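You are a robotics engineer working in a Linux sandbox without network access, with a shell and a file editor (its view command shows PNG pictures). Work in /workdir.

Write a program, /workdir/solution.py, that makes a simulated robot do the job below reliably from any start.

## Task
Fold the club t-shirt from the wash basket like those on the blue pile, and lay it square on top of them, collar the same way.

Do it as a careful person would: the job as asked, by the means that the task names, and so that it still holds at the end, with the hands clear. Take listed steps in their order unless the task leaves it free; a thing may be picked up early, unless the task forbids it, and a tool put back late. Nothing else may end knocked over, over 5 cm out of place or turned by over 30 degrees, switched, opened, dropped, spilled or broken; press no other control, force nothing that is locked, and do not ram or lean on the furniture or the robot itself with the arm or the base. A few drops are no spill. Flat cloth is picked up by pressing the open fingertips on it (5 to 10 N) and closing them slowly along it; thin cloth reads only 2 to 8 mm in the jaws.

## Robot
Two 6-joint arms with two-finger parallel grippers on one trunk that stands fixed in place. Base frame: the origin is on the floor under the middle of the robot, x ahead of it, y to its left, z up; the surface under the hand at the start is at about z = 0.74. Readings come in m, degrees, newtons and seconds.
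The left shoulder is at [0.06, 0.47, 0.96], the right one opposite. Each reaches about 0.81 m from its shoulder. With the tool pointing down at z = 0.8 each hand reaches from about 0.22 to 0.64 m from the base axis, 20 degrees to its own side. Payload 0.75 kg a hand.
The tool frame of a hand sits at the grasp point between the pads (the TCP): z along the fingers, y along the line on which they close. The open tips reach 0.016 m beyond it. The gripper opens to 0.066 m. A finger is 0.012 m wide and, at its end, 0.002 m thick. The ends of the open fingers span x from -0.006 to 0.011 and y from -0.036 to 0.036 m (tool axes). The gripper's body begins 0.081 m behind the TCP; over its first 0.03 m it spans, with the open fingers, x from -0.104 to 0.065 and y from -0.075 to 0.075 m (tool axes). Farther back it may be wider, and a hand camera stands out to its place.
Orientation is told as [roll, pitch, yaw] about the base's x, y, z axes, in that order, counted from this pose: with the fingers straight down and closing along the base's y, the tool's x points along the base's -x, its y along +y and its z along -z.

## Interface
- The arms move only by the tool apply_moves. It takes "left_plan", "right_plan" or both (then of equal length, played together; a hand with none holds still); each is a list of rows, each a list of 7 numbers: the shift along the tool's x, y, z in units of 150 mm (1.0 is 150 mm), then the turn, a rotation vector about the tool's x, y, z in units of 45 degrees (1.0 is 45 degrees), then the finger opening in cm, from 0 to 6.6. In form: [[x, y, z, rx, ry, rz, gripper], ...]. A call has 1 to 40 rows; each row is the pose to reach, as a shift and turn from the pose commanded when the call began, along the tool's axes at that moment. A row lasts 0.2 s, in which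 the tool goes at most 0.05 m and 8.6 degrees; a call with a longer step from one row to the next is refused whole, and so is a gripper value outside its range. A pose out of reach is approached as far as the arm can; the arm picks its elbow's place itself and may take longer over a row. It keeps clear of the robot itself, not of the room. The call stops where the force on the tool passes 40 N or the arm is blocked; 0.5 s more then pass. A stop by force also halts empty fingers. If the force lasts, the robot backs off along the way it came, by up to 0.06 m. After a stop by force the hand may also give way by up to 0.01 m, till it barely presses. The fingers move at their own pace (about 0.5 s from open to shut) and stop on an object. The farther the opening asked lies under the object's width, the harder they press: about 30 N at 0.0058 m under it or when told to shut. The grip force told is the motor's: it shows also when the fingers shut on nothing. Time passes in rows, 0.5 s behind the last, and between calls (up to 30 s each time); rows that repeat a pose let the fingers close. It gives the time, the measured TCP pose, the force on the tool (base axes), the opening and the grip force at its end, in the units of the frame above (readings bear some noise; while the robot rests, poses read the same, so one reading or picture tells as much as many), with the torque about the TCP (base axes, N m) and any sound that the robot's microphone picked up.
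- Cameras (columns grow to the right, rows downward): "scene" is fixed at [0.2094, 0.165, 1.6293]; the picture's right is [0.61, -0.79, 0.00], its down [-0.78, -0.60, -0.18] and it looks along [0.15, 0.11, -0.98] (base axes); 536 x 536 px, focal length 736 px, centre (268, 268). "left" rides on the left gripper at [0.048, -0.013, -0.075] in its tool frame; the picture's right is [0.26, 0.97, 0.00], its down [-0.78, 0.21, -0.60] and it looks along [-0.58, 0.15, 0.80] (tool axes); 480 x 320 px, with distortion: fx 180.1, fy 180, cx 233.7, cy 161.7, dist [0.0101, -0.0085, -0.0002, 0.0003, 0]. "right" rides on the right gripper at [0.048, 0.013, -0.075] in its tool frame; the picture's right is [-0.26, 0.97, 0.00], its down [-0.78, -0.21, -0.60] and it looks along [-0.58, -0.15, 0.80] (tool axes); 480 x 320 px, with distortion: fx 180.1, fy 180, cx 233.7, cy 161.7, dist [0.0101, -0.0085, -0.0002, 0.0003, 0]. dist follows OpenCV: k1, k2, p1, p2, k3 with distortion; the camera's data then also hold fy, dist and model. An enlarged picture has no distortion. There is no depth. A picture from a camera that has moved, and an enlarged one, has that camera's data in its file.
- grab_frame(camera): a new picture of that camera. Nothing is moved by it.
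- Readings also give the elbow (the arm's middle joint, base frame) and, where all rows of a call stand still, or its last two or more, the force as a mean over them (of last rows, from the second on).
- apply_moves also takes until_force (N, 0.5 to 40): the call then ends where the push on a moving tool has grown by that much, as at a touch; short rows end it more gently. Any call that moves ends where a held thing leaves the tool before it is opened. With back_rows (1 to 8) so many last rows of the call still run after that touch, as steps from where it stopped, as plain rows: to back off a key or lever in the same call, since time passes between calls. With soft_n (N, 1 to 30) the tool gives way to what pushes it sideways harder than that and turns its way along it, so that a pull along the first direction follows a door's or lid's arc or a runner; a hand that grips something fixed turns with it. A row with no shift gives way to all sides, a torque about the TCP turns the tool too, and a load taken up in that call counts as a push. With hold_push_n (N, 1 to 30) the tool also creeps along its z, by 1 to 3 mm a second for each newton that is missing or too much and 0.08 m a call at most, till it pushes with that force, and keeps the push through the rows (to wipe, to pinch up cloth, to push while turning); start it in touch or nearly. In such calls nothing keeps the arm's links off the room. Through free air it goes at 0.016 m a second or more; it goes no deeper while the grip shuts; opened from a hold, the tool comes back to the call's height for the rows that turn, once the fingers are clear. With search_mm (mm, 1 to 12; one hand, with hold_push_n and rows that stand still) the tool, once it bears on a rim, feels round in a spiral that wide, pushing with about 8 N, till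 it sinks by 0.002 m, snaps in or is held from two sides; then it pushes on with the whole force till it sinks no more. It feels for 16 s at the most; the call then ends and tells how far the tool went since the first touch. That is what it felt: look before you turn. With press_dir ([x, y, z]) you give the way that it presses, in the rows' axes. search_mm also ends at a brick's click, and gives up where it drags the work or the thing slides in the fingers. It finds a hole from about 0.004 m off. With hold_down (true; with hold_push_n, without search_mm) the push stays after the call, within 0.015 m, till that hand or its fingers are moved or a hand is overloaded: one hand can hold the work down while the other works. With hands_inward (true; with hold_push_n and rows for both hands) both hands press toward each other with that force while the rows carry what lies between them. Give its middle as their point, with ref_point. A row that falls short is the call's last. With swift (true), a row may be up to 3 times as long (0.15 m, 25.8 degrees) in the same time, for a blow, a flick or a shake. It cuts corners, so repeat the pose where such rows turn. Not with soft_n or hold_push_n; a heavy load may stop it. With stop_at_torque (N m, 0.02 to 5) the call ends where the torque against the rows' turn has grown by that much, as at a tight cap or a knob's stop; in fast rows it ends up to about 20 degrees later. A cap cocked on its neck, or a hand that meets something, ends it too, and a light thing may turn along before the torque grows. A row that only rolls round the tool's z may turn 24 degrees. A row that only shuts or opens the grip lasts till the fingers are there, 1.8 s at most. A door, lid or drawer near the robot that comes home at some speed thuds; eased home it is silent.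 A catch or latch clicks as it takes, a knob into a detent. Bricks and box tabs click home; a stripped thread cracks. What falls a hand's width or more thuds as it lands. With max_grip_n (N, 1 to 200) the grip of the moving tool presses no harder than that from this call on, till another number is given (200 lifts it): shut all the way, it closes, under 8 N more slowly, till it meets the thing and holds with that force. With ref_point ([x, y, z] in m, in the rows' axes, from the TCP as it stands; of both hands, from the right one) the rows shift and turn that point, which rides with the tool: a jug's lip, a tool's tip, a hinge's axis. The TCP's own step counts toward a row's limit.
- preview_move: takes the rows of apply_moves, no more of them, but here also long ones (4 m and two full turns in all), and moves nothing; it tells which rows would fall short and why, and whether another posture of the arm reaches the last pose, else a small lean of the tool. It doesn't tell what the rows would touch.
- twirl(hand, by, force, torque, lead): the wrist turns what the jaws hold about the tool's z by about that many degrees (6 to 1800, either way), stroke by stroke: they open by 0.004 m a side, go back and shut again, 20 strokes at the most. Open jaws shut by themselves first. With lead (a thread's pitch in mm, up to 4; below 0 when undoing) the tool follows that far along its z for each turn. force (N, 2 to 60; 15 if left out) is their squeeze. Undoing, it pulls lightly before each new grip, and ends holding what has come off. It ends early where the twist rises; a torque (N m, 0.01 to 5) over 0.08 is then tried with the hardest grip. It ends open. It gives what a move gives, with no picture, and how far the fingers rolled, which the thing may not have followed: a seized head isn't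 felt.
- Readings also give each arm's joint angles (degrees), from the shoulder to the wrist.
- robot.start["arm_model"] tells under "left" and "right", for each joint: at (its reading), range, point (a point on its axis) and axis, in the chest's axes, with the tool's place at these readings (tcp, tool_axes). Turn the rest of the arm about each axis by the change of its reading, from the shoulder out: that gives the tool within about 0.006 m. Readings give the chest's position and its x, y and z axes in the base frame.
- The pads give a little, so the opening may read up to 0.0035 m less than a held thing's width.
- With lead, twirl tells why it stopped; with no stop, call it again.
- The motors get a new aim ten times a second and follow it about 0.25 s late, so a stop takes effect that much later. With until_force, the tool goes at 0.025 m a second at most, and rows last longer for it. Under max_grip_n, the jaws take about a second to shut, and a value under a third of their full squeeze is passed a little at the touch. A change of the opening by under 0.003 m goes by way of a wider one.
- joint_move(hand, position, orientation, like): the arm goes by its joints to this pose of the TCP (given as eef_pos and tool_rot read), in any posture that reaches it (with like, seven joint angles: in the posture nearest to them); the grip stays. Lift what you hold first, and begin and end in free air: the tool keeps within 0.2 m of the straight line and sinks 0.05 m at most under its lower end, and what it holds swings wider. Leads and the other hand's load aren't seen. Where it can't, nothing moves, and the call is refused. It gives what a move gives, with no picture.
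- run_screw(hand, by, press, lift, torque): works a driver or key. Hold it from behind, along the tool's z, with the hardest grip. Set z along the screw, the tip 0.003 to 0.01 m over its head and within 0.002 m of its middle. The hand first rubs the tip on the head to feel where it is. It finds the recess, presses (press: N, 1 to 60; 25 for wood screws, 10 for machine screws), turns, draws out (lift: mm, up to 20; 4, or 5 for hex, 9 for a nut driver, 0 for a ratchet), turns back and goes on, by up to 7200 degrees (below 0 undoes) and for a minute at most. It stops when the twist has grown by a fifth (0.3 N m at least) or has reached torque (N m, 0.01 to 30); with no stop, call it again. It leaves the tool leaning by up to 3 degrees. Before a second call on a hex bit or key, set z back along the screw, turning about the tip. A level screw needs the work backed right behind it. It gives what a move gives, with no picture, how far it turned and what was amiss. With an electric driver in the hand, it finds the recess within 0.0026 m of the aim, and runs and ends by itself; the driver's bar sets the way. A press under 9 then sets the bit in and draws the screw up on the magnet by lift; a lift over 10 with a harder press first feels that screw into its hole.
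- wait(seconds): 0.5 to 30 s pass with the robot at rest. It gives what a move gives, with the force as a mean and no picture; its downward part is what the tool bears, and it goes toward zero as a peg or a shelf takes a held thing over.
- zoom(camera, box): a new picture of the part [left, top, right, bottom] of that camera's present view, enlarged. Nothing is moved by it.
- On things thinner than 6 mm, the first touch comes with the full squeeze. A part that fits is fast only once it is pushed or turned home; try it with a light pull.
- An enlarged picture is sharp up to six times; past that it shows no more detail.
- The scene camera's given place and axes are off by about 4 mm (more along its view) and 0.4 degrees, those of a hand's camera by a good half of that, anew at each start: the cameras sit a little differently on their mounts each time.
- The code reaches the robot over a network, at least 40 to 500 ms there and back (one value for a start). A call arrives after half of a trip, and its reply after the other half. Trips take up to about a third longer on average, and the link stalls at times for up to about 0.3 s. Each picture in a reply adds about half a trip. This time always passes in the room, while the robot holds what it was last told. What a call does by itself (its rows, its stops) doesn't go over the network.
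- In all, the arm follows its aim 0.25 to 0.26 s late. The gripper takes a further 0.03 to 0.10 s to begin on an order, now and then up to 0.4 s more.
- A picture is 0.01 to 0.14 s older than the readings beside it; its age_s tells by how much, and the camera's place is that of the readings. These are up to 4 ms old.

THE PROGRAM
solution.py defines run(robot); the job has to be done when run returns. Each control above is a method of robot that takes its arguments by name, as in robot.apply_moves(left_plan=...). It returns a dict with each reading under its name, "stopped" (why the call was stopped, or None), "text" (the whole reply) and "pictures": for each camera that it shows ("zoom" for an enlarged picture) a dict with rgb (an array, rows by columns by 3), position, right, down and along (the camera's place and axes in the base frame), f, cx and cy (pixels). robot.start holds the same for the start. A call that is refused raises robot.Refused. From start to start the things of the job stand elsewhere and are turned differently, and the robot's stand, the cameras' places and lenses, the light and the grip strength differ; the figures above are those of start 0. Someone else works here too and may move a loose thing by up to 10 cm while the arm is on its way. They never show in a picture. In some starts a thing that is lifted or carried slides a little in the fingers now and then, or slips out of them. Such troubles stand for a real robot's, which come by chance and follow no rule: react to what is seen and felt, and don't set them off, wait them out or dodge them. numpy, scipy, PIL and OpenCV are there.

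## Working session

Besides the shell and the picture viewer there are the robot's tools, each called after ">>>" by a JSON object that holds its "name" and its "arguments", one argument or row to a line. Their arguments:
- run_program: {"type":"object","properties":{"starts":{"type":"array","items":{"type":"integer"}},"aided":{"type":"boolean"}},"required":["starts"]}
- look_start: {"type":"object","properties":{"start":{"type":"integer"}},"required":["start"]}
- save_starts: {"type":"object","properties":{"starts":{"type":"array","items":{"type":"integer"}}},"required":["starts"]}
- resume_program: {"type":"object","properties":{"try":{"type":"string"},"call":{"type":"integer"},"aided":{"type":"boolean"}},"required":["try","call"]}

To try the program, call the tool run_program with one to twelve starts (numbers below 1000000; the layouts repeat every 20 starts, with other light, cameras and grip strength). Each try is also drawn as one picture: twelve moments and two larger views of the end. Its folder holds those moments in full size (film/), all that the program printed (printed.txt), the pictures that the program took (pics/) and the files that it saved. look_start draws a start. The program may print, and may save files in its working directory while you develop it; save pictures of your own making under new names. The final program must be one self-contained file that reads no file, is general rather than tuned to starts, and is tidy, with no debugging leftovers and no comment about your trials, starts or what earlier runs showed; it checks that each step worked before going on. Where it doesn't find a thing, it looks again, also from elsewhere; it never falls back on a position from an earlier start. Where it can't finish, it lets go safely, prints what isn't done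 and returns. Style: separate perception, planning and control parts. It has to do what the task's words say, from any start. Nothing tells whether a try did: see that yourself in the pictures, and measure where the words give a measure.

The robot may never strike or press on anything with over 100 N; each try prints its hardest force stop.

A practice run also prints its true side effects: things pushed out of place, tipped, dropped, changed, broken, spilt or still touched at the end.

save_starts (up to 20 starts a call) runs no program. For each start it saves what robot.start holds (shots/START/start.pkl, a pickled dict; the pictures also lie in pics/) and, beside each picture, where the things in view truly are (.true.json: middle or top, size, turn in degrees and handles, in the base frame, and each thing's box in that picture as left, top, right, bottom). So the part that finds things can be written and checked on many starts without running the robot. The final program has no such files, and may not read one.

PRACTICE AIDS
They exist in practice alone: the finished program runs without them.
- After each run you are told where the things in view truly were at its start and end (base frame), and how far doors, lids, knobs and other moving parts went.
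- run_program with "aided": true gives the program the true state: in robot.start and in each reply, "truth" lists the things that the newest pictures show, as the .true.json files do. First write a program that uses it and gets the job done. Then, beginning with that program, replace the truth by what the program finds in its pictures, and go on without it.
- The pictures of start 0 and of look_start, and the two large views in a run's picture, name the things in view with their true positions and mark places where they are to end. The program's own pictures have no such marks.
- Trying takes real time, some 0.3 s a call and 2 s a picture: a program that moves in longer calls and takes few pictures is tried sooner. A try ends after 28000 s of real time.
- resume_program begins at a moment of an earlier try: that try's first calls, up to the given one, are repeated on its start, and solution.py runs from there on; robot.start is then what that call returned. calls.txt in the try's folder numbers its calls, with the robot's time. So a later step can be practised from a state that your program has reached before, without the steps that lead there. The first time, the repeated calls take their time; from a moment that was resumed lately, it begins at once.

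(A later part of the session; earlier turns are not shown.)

```bash
cd /workdir && ls && ls runs | tail -30 && ls runs/045_start100 runs/045_start100/pics && wc -l dev/*.py
```

```text
dev
pics
runs
shots
solution.py
start0
035_start12
036_start12
037_start12
038_start12
039_start12
040_start12
041_start12
042_start12
043_start12
044_start12
045_start100
045_start101
045_start102
045_start103
045_start104
045_start105
045_start106
045_start107
045_start108
045_start109
045_start110
045_start111
046_start112
046_start113
046_start114
046_start115
046_start116
046_start117
046_start118
046_start119
runs/045_start100:
calls.txt
film
film.png
log.txt
pics
printed.txt
solution.py

runs/045_start100/pics:
000_left.json
000_left.png
000_right.json
000_right.png
000_scene.json
000_scene.png
002_scene.json
002_scene.png
003_right.json
003_right.png
005_right.json
005_right.png
007_right.json
007_right.png
009_right.json
009_right.png
013_left.json
013_left.png
014_right.json
014_right.png
016_left.json
016_left.png
017_right.json
017_right.png
019_left.json
019_left.png
020_right.json
020_right.png
  159 dev/ctl.py
  101 dev/ex.py
   56 dev/kin.py
   36 dev/mock.py
   13 dev/mont.py
  158 dev/rb.py
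    9 dev/top.py
   26 dev/vis.py
  558 total
```

```bash
cd /workdir && cat dev/kin.py dev/rb.py
```

```text
import numpy as np, cv2
from scipy.spatial.transform import Rotation as Rot

TOOL_DOWN = np.diag([-1.0, 1.0, -1.0])
UP = np.array([0.0, 0.0, 1.0])
SHOULDER = {'left': np.array([0.06, 0.47, 0.96]), 'right': np.array([0.06, -0.47, 0.96])}
L1, L2, L3, BEND = 0.3059, 0.300, 0.1997, 11.25
RANGE = np.array([[-175, 175], [-104, 70], [0, 0], [2, 178], [-175, 175], [-105, 126], [-175, 175]], float)

def unit(v):
    v = np.asarray(v, float)
    return v / np.linalg.norm(v)

def from_rpy(rpy):
    return Rot.from_euler('xyz', rpy, degrees=True).as_matrix() @ TOOL_DOWN

def to_rpy(R):
    return Rot.from_matrix(R @ TOOL_DOWN).as_euler('xyz', degrees=True)

def turn(axis, deg):
    return cv2.Rodrigues(unit(axis) * np.radians(deg))[0]

def fk(hand, q):
    s = 1 if hand == 'right' else -1
    A = turn(UP, s * q[0])
    e = SHOULDER[hand] + A @ turn([0, 1, 0], q[1] + BEND) @ UP * L1
    F = A @ turn([0, 1, 0], q[1] + q[3])
    w = e + F @ UP * L2
    R = F @ turn(UP, s * q[4]) @ turn([0, 1, 0], q[5]) @ turn(UP, s * q[6])
    return w + R[:, 2] * L3, R

def ik(hand, p, R, flip=False):
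    s = 1 if hand == 'right' else -1
    w = np.asarray(p) - R[:, 2] * L3 - SHOULDER[hand]
    az = np.degrees(np.arctan2(w[1], w[0]))
    r, d = np.hypot(w[0], w[1]), np.linalg.norm(w)
    if d > L1 + L2 - 0.002 or d < 0.1:
        return None
    a = np.degrees(np.arccos((L1**2 + d * d - L2**2) / (2 * L1 * d)))
    b = np.degrees(np.arccos((L2**2 + d * d - L1**2) / (2 * L2 * d)))
    el = np.degrees(np.arctan2(r, w[2]))
    q1 = el - a - BEND
    F = turn(UP, az) @ turn([0, 1, 0], el + b)
    M = F.T @ R
    q5 = np.degrees(np.arccos(np.clip(M[2, 2], -1, 1)))
    q4 = np.degrees(np.arctan2(M[1, 2], M[0, 2]))
    q6 = np.degrees(np.arctan2(M[2, 1], -M[2, 0]))
    if flip:
        q4, q5, q6 = (q4 + 360) % 360 - 180, -q5, (q6 + 360) % 360 - 180
    return np.array([s * az, q1, 0, el + b - q1, s * q4, q5, s * q6])

def margin(q):
    if q is None:
        return -999
    m = np.minimum(q - RANGE[:, 0], RANGE[:, 1] - q)
    return np.delete(m, 2).min()
import time, os
from kin import *
TABLE_Z = 0.74
_log = None
def log(*a):
    global _log
    if _log is None: _log = open('log.txt', 'w')
    print(*a, file=_log, flush=True)
def start_no():
    return int(os.environ.get('START') or os.getcwd().split('_start')[1].split('_')[0])
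def angle(a, b):
    return np.degrees(np.arccos(np.clip((np.sum(a * b) - 1) / 2, -1, 1)))
def heading(deg):
    return np.array([np.cos(np.radians(deg)), np.sin(np.radians(deg))])
def bearing(v):
    return np.degrees(np.arctan2(v[1], v[0]))
def wrap(deg, period=360):
    return (deg + period / 2) % period - period / 2
def at(xy, h):
    return np.array([xy[0], xy[1], TABLE_Z + h])
def pointing(yaw, tilt=0.0):
    return turn(UP, yaw) @ turn([0, -1, 0], tilt) @ TOOL_DOWN
class OutOfReach(Exception): pass
HAND_BODY = np.array([[x, y, z] for x, y in ((0, .075), (0, -.075), (-.104, 0), (.08, .03), (.08, -.03)) for z in (-.08, -.12)])
def easy(hand, p, R, m=3):
    body = p + HAND_BODY @ R.T
    if m > 3 and np.any((body[:, 0] < 0.19) & (body[:, 2] < 0.86)): return False
    q = ik(hand, p, R)
    return q is not None and margin(q) > m and q[3] > 20 + 2 * m and q[5] > 8 + 2 * m and abs(q[4]) < 120 - 3 * m
def tip_drop(R, g):
    """How far the lowest point of the fingertips lies under the TCP."""
    return -min((R @ [x, y, 0.016])[2] for x in (-0.006, 0.006) for y in (-g / 200, g / 200))

class Arm:
    def __init__(self, robot, hand):
        self.robot, self.hand = robot, hand
        self.read(robot.start)
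        self.p, self.R = self.pos + [0, 0, 0.006], self.rot.copy()
        if robot.start['clock'] == 0: self.R = TOOL_DOWN.copy()
        self.g = 6.6 if self.gap > 0.02 else 0.0
    def read(self, r):
        h = self.hand
        self.pos = np.array(r[h + '_eef_pos']); self.rot = from_rpy(r[h + '_tool_rot'])
        self.gap = r[h + '_finger_gap']; self.force = np.array(r[h + '_ft_force']); self.q = np.array(r[h + '_joint angles'])
    def az(self, p):
        return bearing(np.array(p[:2]) - SHOULDER[self.hand][:2])
    def row(self, p, R, g):
        if not easy(self.hand, p, R, 0): raise OutOfReach(self.hand, p, ik(self.hand, p, R))
        return [float(v) for v in (*(self.R.T @ (p - self.p) / 0.15), *(Rot.from_matrix(self.R.T @ R).as_rotvec(degrees=True) / 45), g)]
    def lean(self, p, R):
        if easy(self.hand, p, R): return R
        ok = [t for t in range(-40, 150, 3) if easy(self.hand, p, pointing(self.az(p), t))]
        if ok:
            ax = np.cross(R[:, 2], pointing(self.az(p), np.median(ok))[:, 2])
            for a in range(130):
                Q = turn(ax, a) @ R
                if easy(self.hand, p, Q): return Q
        raise OutOfReach(self.hand, p)
    def level(self, p, yaw, slack=60, side=None, rise=0.05, tilt=0):
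        """Orientation with a level closing line, as upright and as near the yaw as reach allows."""
        side = self.az(p) if side is None else side
        yaw = side + wrap(yaw - side, 180)
        tries = sorted(((d, t) for d in range(-slack, slack + 1, 5) for t in range(-42, 43, 2)), key=lambda c: c[0] ** 2 * 2 + (c[1] - tilt) ** 2)
        for d, t in tries:
            R = pointing(yaw + d, t)
            if easy(self.hand, p, R, 6) and easy(self.hand, p + rise * UP, R, 5): return R
        raise OutOfReach(self.hand, p, 'level')
    def line(self, start, goal, n):
        p0, R0, g0 = start
        p1, R1, g1 = [s if v is None else v for s, v in zip(start, (*goal, None, None))]
        rv = Rot.from_matrix(R0.T @ self.lean(p1, R1)).as_rotvec()
        out = []
        for s in np.arange(1, n + 1) / n:
            p = p0 + (p1 - p0) * s
            out.append((p, self.lean(p, R0 @ Rot.from_rotvec(rv * s).as_matrix()), g1))
        return out
    def arc(self, p, R, g=None, step=0.09, ang=20):
        q0, q1 = ik(self.hand, self.p, self.R), ik(self.hand, p, R)
        if q0 is None: q0 = self.q
        if margin(q1) < 0: raise OutOfReach(self.hand, p, q1)
        g = self.g if g is None else g
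        for n in range(1, 80):
            out = [(*fk(self.hand, q0 + (q1 - q0) * k / n), g) for k in range(1, n)] + [(np.array(p, float), R, g)]
            if coarseness([self.pose] + out, step, ang) <= 1: return out
    @property
    def pose(self): return self.p, self.R, self.g

def coarseness(poses, step, ang):
    return max(max(np.linalg.norm(b[0] - a[0]) / step, angle(a[1], b[1]) / ang) for a, b in zip(poses, poses[1:]))

def play(paths, **kw):
    n = max(len(p) for p in paths.values())
    paths = {a: p + [p[-1]] * (n - len(p)) for a, p in paths.items()}
    robot = next(iter(paths)).robot
    for i in range(0, n, 40):
        t = time.time()
        r = robot.apply_moves(**{a.hand + '_plan': [a.row(*x) for x in p[i:i + 40]] for a, p in paths.items()}, **kw)
        short = bool(r['stopped']) or 'out of reach' in r['text']
        extra = [l for l in r['text'].split('\n') if not l.startswith(('left_', 'right_', 'chest', 'clock')) and 'joints allow' not in l]
        for a, p in paths.items():
            a.read(r); a.p, a.R, a.g = p[i:i + 40][-1]
            log(f"{r['clock']:.1f} {a.hand[0]} {a.p.round(3)} e{((a.pos-a.p)*1000).round(0).astype(int)} F{a.force.round().astype(int)} tilt {np.degrees(np.arccos(-a.R[2,2].clip(-1,1))):.0f} gap {a.gap*1000:.1f} t{time.time()-t:.0f}", r['stopped'] or '', *extra)
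            if short: a.p, a.R = a.pos.copy(), a.rot.copy()
        if short: return False
    return True

def move(goals, step=0.04, ang=8.0, **kw):
    """goals: {arm: [(p, R, g), ...]}, the same number for each arm; None keeps a value."""
    paths = {a: [a.pose] for a in goals}
    for leg in zip(*goals.values()):
        n = 1
        while True:
            parts = {a: a.line(paths[a][-1], w, n) for a, w in zip(goals, leg)}
            c = max(coarseness([paths[a][-1]] + parts[a], step, ang) for a in goals)
            if c <= 1: break
            if n > 80: raise OutOfReach('jump')
            n = max(n + 1, int(n * c))
        for a in goals: paths[a] += parts[a]
    return play({a: p[1:] for a, p in paths.items()}, **kw)

def travel(goals):
    return play({a: a.arc(*w) for a, w in goals.items()}, swift=True)

def hover(spots, g, h=0.03):
    """spots: {arm: (p, R)}"""
    travel({a: (p + (h + 0.06) * UP, a.lean(p + (h + 0.06) * UP, R), g) for a, (p, R) in spots.items()})
    move({a: [(p + h * UP, R)] for a, (p, R) in spots.items()}, step=0.03)

def pinch(grips, g=4.0, side=None, slack=60, tilt={}):
    """grips: {arm: (xy, yaw)}"""
    spots = {}
    for a, (xy, yaw) in grips.items():
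        R = a.level(at(xy, 0.016), yaw, slack, side=side and side.get(a), tilt=tilt.get(a, 0))
        spots[a] = (at(xy, tip_drop(R, g) + 0.002), R)
    hover(spots, g, 0.025)
    lag = {a: a.pos - a.p for a in spots}; free = {a: a.force[2] for a in spots}
    move({a: [(p - lag[a] - 0.003 * UP,)] for a, (p, R) in spots.items()}, step=0.012)
    for _ in range(4):
        more = [a for a in spots if a.force[2] - free[a] < 4]
        if not more: break
        move({a: [(a.p - 0.003 * UP,)] for a in more})
    move({a: [(None, None, 0.0)] for a in spots})
    return lag

def thing(r, name):
    return next((t for t in r.get('truth', []) if t['name'].startswith(name)), None)
def tr(robot, cams=('scene', 'right', 'left'), tag=''):
    for c in cams:
        s = thing(robot.grab_frame(camera=c), 'blue club')
        if s:
            log(tag, 'corners', s['own_corners'], 'neck', s['neck'], 'open', s['lies_open'], 'top', s['top_z']); return s
def look(robot, A, y=-0.25, tag=''):
    travel({A: (*fk('right', [A.az([0.45, y]), -18, 0, 54, 0, 117, 168]), 0.0)})
    s = tr(robot, ('right',), tag); robot.zoom(camera='right', box=[90, 0, 390, 200]); return s
def save_state(arms):
    log('STATE', {a.hand: (a.p.round(5).tolist(), to_rpy(a.R).round(3).tolist(), a.g) for a in arms})
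def set_state(arms, st):
    for a in arms: a.p, a.R, a.g = np.array(st[a.hand][0]), from_rpy(st[a.hand][1]), st[a.hand][2]
```

```bash
cd /workdir && cat dev/ex.py dev/vis.py dev/top.py dev/mont.py dev/show.sh dev/mock.py; cat solution.py
```

```text
from rb import *
MOCK=bool(os.environ.get('START'))
TAB={0:(.225,.39),1:(.175,.34),17:(.175,.34),5:(.175,.24),3:(.175,.14),10:(.225,.29),19:(.225,.29),**{k:(.225,.09) for k in (2,7,12,15,18)}}
def rim(c,yaw): return np.array(c[:2])-0.112*heading(yaw+90)
def carry(a,c0,y0,way,lift=0.008):
    p=at(rim(c0,y0),0.042); side=-90 if a.hand=='left' else 90
    R=a.level(p,y0,0,side); hover({a:(p,R)},5.0,0.05); lag=a.pos-a.p
    move({a:[(p-lag,),(None,None,0.0)]},step=0.025)
    goals=[(a.p+lift*UP,)]+[(at(rim(c,y),0.042+lift)-lag,turn(UP,y-y0)@R) for c,y in way]
    e=goals[-1][0]
    move({a:goals+[(e-lift*UP,),(None,None,4.0),(e+(0.09-lift)*UP,)]},step=0.035)
def drag(A,end,d,length=0.5):
    top=at(end-d*length,length+0.08)
    move({A:[(at(A.p[:2],0.25),)]},step=0.048)
    R=A.lean(top,pointing(A.az(top)))
    play({A:A.arc(top,R,None,0.048,8.3)})
    e=at(end,0.03)
    move({A:[(top-0.07*UP,),(e,A.level(e,bearing(d))),(None,None,6.0),(e+0.12*UP+[*(0.03*d),0],)]},step=0.045)
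def home(a): return (at([0.33,0.42 if a.hand=='left' else -0.45],0.3),pointing(0),5.0)
def to_diagonal(robot,L,A):
    near,end=TAB[start_no()%20]
    b=thing(robot.start,'wash'); c=np.array(b['centre'][:2]); yaw=b['yaw']
    hy=min(end-0.09,0.12); park=np.array([near+0.465,hy-0.63])
    travel({L:home(L),A:home(A)})
    if c[1]>0.03:
        carry(L,c,yaw,[([0.42,0.0],-90)]); c=np.array([0.42,0.0]); yaw=-90
        travel({L:home(L)})
    carry(A,c,yaw,[([park[0]-0.04,-0.28],-90),(park,-90)])
    p=at(park,0.07); R=A.level(p,0); hover({A:(p,R)},6.0,0.06)
    move({A:[(p,),(None,None,0.0)]},step=0.025)
    e=np.array([0.38,min(hy,0.05)+0.02]); d=heading(100)
    drag(A,e-0.1*d,d,0.3)
    for k in range(3):
        s=look(robot,A); C=np.array(s['own_corners'])[:,:2]; i=np.argmin(C@d); j=np.argmax(C@d); log('pick',i,j)
        if MOCK: i,j=2,0; C[i]=e-0.47*d; C[j]=e
        if k and j<2 and (C[j]-C[i])@d>0.4: break
        pinch({A:(C[i]+0.022*d,bearing(d)+90)},3.4)
        drag(A,e,d)
    pinch({L:(C[j]-0.025*d,bearing(d)),A:(C[i]+0.025*d,bearing(d))},3.4,{L:-80,A:100})
    return i,j
U=heading(-77); V=heading(13)
def pair(L,A,pl,span,h,tilt=15,g=None):
    return (at(pl,h),pointing(-77,tilt),g),(at(np.array(pl)+span*U,h),pointing(103,tilt),g)
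def go2(L,A,ways,**kw): return move({L:[w[0] for w in ways],A:[w[1] for w in ways]},**kw)
from vis import project
def zoom_at(robot,cam,p,size):
    c=robot.grab_frame(camera=cam)['pictures'][cam]; u,v=project(c,np.array(p)); r=size/2*c['f']/np.linalg.norm(np.array(p)-c['position'])
    return robot.zoom(camera=cam,box=[int(u-r),int(v-r),int(u+r),int(v+r)])
def resumed(robot):
    A=Arm(robot,'right'); L=Arm(robot,'left')
    if MOCK: travel({L:home(L),A:home(A)}); look(robot,A)
    else: set_state([L,A],{'left': ([0.33, 0.42, 1.04], [0.0, 0.0, 0.0], 5.0), 'right': ([0.26123, -0.35648, 1.32855], [6.047, 26.364, -137.155], 0.0)})
    return L,A
def finish(robot,L,A):
    travel({L:home(L),A:(*fk('right', [A.az([0.45, -0.25]), -18, 0, 54, 0, 117, 168]), 0.0)}); return tr(robot,('scene','right'))
def v3(v): return np.array([v[0],v[1],0.0])
def flip(robot,L,A,pl,pr,u,v,dl,dr):
    pinch({L:(pl,bearing(u)),A:(pr,bearing(u))},3.6,{L:-80,A:100})
    ws=[]; RL,RA=L.R,A.R; ax=np.cross(UP,v3(v))
    for t in (30,60,90,120,150,180):
        c,s=(1-np.cos(np.radians(t)))/2,np.sin(np.radians(t)); T=turn(ax,30*t/180)
        ws.append(((at(pl+dl*c*v,0.02+0.012*c+0.4*dl*s),T@RL),(at(pr+dr*c*v,0.02+0.012*c+0.38*dr*s),T@RA)))
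    go2(L,A,ws,step=0.03)
    go2(L,A,[((None,None,3.0),)*2,((L.p+0.1*UP+0.03*v3(v),),(A.p+0.1*UP+0.03*v3(v),))])
def pile_look(robot,A,c=(0.433,-0.888)):
    az=A.az(c); p=at(np.array(c)+0.0*heading(az),0.36); travel({A:(p,A.lean(p,pointing(az,8)),0.0)})
    tr(robot,('right',)); robot.zoom(camera='right',box=[130,0,340,140])
    p=at(np.array(c)+[0.0,0.26],0.17); travel({A:(p,pointing(-90,62)@turn(UP,175),0.0)})
    robot.zoom(camera='right',box=[130,0,340,140])
def aim(a,target,d,yaw=None,tilt0=0,side=None):
    az=a.az(target) if side is None else side
    for t in range(tilt0,80,2):
        R=pointing(az,t)@turn(UP,0 if yaw is None else wrap(az-yaw))
        sy=1 if a.hand=='right' else -1
        p=np.array(target)-R@(np.array([0.048,0.013*sy,-0.075])+d*np.array([-0.119,-0.03*sy,0.992]))
        if easy(a.hand,p,R) and p[0]>0.24: return p,R,0.0
    raise OutOfReach('aim')
def pile_look(robot,A,c=(0.433,-0.888)):
    travel({A:aim(A,at(c,0.06),0.58,-90)}); robot.zoom(camera='right',box=[135,0,333,132]); tr(robot,('right',))
    travel({A:aim(A,at(c,0.06),0.42,-90-165,52,-90)}); robot.zoom(camera='right',box=[135,0,333,132])
def P(xy,b,sp,hl,hr,g=None,roll=0,tilt=15):
    T=turn(v3(heading(b)),roll)
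    return (at(xy,hl),T@pointing(b,tilt),g),(at(np.array(xy)+np.sqrt(sp**2-(hl-hr)**2)*heading(b),hr),T@pointing(b+180,tilt),g)
def shove(a,c,b,c2,b2,h=0.024,yaw=None,g=6.6):
    """press at c with closing axis along bearing b, take to c2,b2"""
    mid=a.az((np.array(c)+c2)/2); d=wrap(b2-b); y0=mid+wrap(b+90+d/2-mid,180)-d/2 if yaw is None else yaw
    p=at(c,h); R=a.level(p,y0,0,side=y0); hover({a:(p,R)},g,0.05); lag=a.pos-a.p
    move({a:[(p-lag,)]},step=0.02); p2=at(c2,h)
    move({a:[(p2-lag,a.level(p2,y0+d,0,side=y0+d))]},step=0.025); move({a:[(a.p+0.08*UP,)]})
def shove(a,ways,h=0.022):
    best=None; b0=ways[0][1]
    for y0 in range(-180,180,10):
        try: Rs=[a.level(at(c,h),y0+b-b0,0,side=y0+b-b0) for c,b in ways]
        except OutOfReach: continue
        qs=[ik(a.hand,at(c,h),R)[6] for R,(c,b) in zip(Rs,ways)]
        cost=sum(1+R[2,2] for R in Rs)+1e-4*np.abs(qs).max()
        if np.abs(np.diff(qs)).max()<150 and (best is None or cost<best[0]): best=cost,Rs
    Rs=best[1]; ps=[at(c,h+tip_drop(R,6.6)-0.016) for R,(c,b) in zip(Rs,ways)]
    hover({a:(ps[0],Rs[0])},6.6,0.05); lag=a.pos-a.p
    move({a:[(ps[0]-lag,)]},step=0.02)
    move({a:[(p-lag,R) for p,R in zip(ps[1:],Rs[1:])]},step=0.03); move({a:[(a.p+0.08*UP,)]})
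import numpy as np, cv2
def project(cam, P):
    d = np.asarray(P, float) - cam['position']
    z = d @ cam['along']; x = d @ cam['right'] / np.maximum(z,1e-6); y = d @ cam['down'] / np.maximum(z,1e-6)
    if cam.get('dist') is not None:
        k1, k2, p1, p2, k3 = cam['dist']; r2 = np.minimum(x * x + y * y, 3.5); k = 1 + k1 * r2 + k2 * r2 * r2
        x, y = x * k + 2 * p1 * x * y + p2 * (r2 + 2 * x * x), y * k + p1 * (r2 + 2 * y * y) + 2 * p2 * x * y
    return np.stack([np.where(z > 0.01, cam['cx'] + cam['f'] * x, -1e4), cam['cy'] + cam.get('fy', cam['f']) * y], -1)
def topview(cam, x0, x1, y0, y1, res, z=0.74, grid=True):
    X, Y = np.meshgrid(np.arange(x1, x0, -res), np.arange(y1, y0, -res), indexing='ij')
    uv = project(cam, np.stack([X, Y, X * 0 + z], -1)).astype(np.float32)
    im = cv2.remap(np.ascontiguousarray(cam['rgb']), uv[..., 0]-0.5, uv[..., 1]-0.5, cv2.INTER_LINEAR)
    if grid:
        for x in np.arange(np.ceil(x0 * 10) / 10, x1, 0.1):
            for y in np.arange(np.ceil(y0 * 10) / 10, y1, 0.1):
                cv2.circle(im, (int((y1 - y) / res), int((x1 - x) / res)), 1, (255, 0, 0), -1)
            cv2.putText(im, f'{x:.1f}', (0, int((x1 - x) / res)), 0, 0.35, (255, 0, 255))
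        for y in np.arange(np.ceil(y0 * 10) / 10, y1, 0.1):
            cv2.putText(im, f'{y:.1f}', (int((y1 - y) / res) - 12, 10), 0, 0.35, (255, 0, 255))
    return im
import json
from PIL import Image
def load(f):
    c = {k: (np.array(v) if isinstance(v, list) else v) for k, v in json.load(open(f[:-4] + '.json')).items()}
    c['rgb'] = np.array(Image.open(f).convert('RGB')); return c
def save(f, im): cv2.imwrite(f, im[..., ::-1] if im.ndim == 3 else im)
import sys,glob; sys.path.insert(0,'/workdir/dev')
from vis import *
# top.py cols res x0 x1 y0 y1 files
cols=int(sys.argv[1]); res,x0,x1,y0,y1=map(float,sys.argv[2:7]); ims=[]
for f in sys.argv[7:]:
    im=topview(load(f),x0,x1,y0,y1,res); im=(255*(im/255.)**0.75).astype(np.uint8)
    cv2.putText(im,f.split('/')[-3]+' '+f.split('/')[-1][:3],(25,im.shape[0]-4),0,0.4,(255,255,0)); ims.append(im)
while len(ims)%cols: ims.append(ims[0]*0)
save('/workdir/pics/m.png',np.vstack([np.hstack(ims[i:i+cols]) for i in range(0,len(ims),cols)]))
import sys,glob,os
from PIL import Image, ImageDraw
# usage: mont.py out cols width files...
out,cols,w=sys.argv[1],int(sys.argv[2]),int(sys.argv[3]); fs=sys.argv[4:]
ims=[Image.open(f).convert('RGB') for f in fs]
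h=int(w*ims[0].height/ims[0].width)
M=Image.new('RGB',(w*cols,h*((len(ims)+cols-1)//cols)))
for i,(f,im) in enumerate(zip(fs,ims)):
    s=min(w/im.width,h/im.height); im=im.resize((int(im.width*s),int(im.height*s)),Image.LANCZOS)
    ps=f.split('/'); lab=(next((p for p in ps if '_start' in p),'')+' '+ps[-1])[:-4]
    d=ImageDraw.Draw(im); d.rectangle((0,0,6*len(lab),11),fill='black'); d.text((1,0),lab,fill='yellow')
    M.paste(im,(w*(i%cols),h*(i//cols)))
M.save(out)
#!/bin/bash
# show.sh [loglines] [cols] [width]: last run's log tail and pictures
cd /workdir; d=$(ls -d runs/* | tail -1); date +%T; cut -c1-170 $d/log.txt | tail -${1:-12}
python3 dev/mont.py pics/m.png ${2:-3} ${3:-420} $(ls $d/pics/*.png | tail -n +2)
import sys, os, pickle, json, runpy
sys.path.insert(0, '/workdir/dev')
from kin import *
class Mock:
    class Refused(Exception): pass
    def __init__(s, n, things=None):
        s.start = pickle.load(open(f'/workdir/shots/{n%20}/start.pkl', 'rb'))
        s.truth = s.start['truth'] = json.load(open(f'/workdir/shots/{n%20}/pics/000_scene.true.json'))['things']
        s.c = {h: [np.array(s.start[h + '_eef_pos']) + [0, 0, .006], TOOL_DOWN.copy(), 6.6] for h in ('left', 'right')}; s.t = 0; s.mock = True
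    def reply(s):
        r = dict(s.start); r['clock'] = s.t; r['text'] = ''
        for h, (p, R, g) in s.c.items():
            r[h + '_eef_pos'] = p; r[h + '_tool_rot'] = to_rpy(R); r[h + '_finger_gap'] = max(g / 100, 0.004); r[h + '_joint angles'] = ik(h, p, R)
        return r
    def apply_moves(s, left_plan=None, right_plan=None, swift=False, **kw):
        for h, pl in (('left', left_plan), ('right', right_plan)):
            if pl is None: continue
            assert len(pl) <= 40
            p, R, g = s.c[h]; a = np.array([[0] * 7] + pl); k = 3 if swift else 1
            assert np.linalg.norm(np.diff(a[:, :3], axis=0), axis=1).max() * .15 <= .05 * k, 'step'
            rs = Rot.from_rotvec(a[:, 3:6] * 45, degrees=True)
            assert np.degrees((rs[:-1].inv() * rs[1:]).magnitude()).max() <= 8.6 * k, 'turn'
            s.c[h] = [p + R @ a[-1, :3] * .15, R @ rs[-1].as_matrix(), a[-1, 6]]; n = len(pl)
        s.t += .2 * n + .7
        return s.reply()
    def joint_move(s, **k): return s.reply()
    def grab_frame(s, **k): return s.reply()
    def zoom(s, **k): return s.reply()
    def wait(s, **k): return s.reply()
if __name__ == '__main__':
    os.chdir('/tmp')
    for n in sys.argv[1:]:
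        os.environ['START'] = n; m = Mock(int(n))
        try: runpy.run_path('/workdir/solution.py')['run'](m); print(n, 'ok', round(m.t))
        except Exception as e:
            import traceback; tb = traceback.extract_tb(e.__traceback__); print(n, 'FAIL', repr(e)[:300], [f.lineno for f in tb if 'solution' in f.filename])
import sys, json; sys.path.insert(0,'/workdir/dev')
from ex import *
def g(robot,cam):
    r=robot.grab_frame(camera=cam); log('TRUTH',json.dumps(r.get('truth')))
def run(robot):
    A=Arm(robot,'right'); L=Arm(robot,'left')
    travel({L:(at([0.25,0.60],0.33),pointing(30),0.0),A:(*fk('right',[-25,-18,0,54,0,117,168]),0.0)})
    g(robot,'scene'); g(robot,'right')
    for az,w in ((-25,98),(35,98),(35,119)):
        travel({A:(*fk('right',[az,-18,0,54,0,w,168]),0.0)}); g(robot,'right')
    if start_no()%20 in (0,1):
        travel({L:(at([0.66,0.25],0.05),pointing(-20,25),0.0),A:(at([0.5,-0.2],0.05),pointing(0),0.0)})
        for o in (0,3.4,5.0):
            move({L:[(None,None,o)],A:[(None,None,o)]}); g(robot,'left'); g(robot,'right')
```

```bash
cd /workdir && python3 dev/mont.py pics/m.png 3 480 runs/045_start100/pics/00[2-9]*.png runs/045_start100/pics/01[34]*.png runs/045_start100/pics/01[67]*.png; cat runs/045_start100/pics/003_right.json; grep TRUTH runs/045_start100/log.txt | head -2 | cut -c1-2500
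```

```text
{"position": [0.2842, -0.5797, 1.4172], "right": [-0.4453, -0.8948, -0.0329], "down": [-0.8836, 0.4332, 0.1779], "along": [-0.145, 0.1084, -0.9835], "f": 180.1, "cx": 233.7, "cy": 161.7, "fy": 180.0, "dist": [0.0101, -0.0085, -0.0002, 0.0003, 0], "model": "radial", "age_s": 0.027}TRUTH [{"name": "blue club t-shirt", "centre": [0.428, 0.219, 0.776], "corners": [[0.378, 0.129, 0.761], [0.523, 0.181, 0.785], [0.419, 0.321, 0.757], [0.32, 0.261, 0.747]], "top_z": 0.845, "own_corners": [[0.397, 0.19, 0.746], [0.416, 0.246, 0.745], [0.411, 0.309, 0.745], [0.458, 0.166, 0.745]], "lies_open": 0.19, "neck": [0.451, 0.279, 0.769]}]
TRUTH [{"name": "blue club t-shirt", "centre": [0.428, 0.219, 0.776], "corners": [[0.378, 0.129, 0.761], [0.523, 0.181, 0.785], [0.419, 0.321, 0.757], [0.32, 0.261, 0.747]], "top_z": 0.845, "own_corners": [[0.397, 0.19, 0.746], [0.416, 0.246, 0.745], [0.411, 0.309, 0.745], [0.458, 0.166, 0.745]], "lies_open": 0.19, "neck": [0.451, 0.279, 0.769]}]
```

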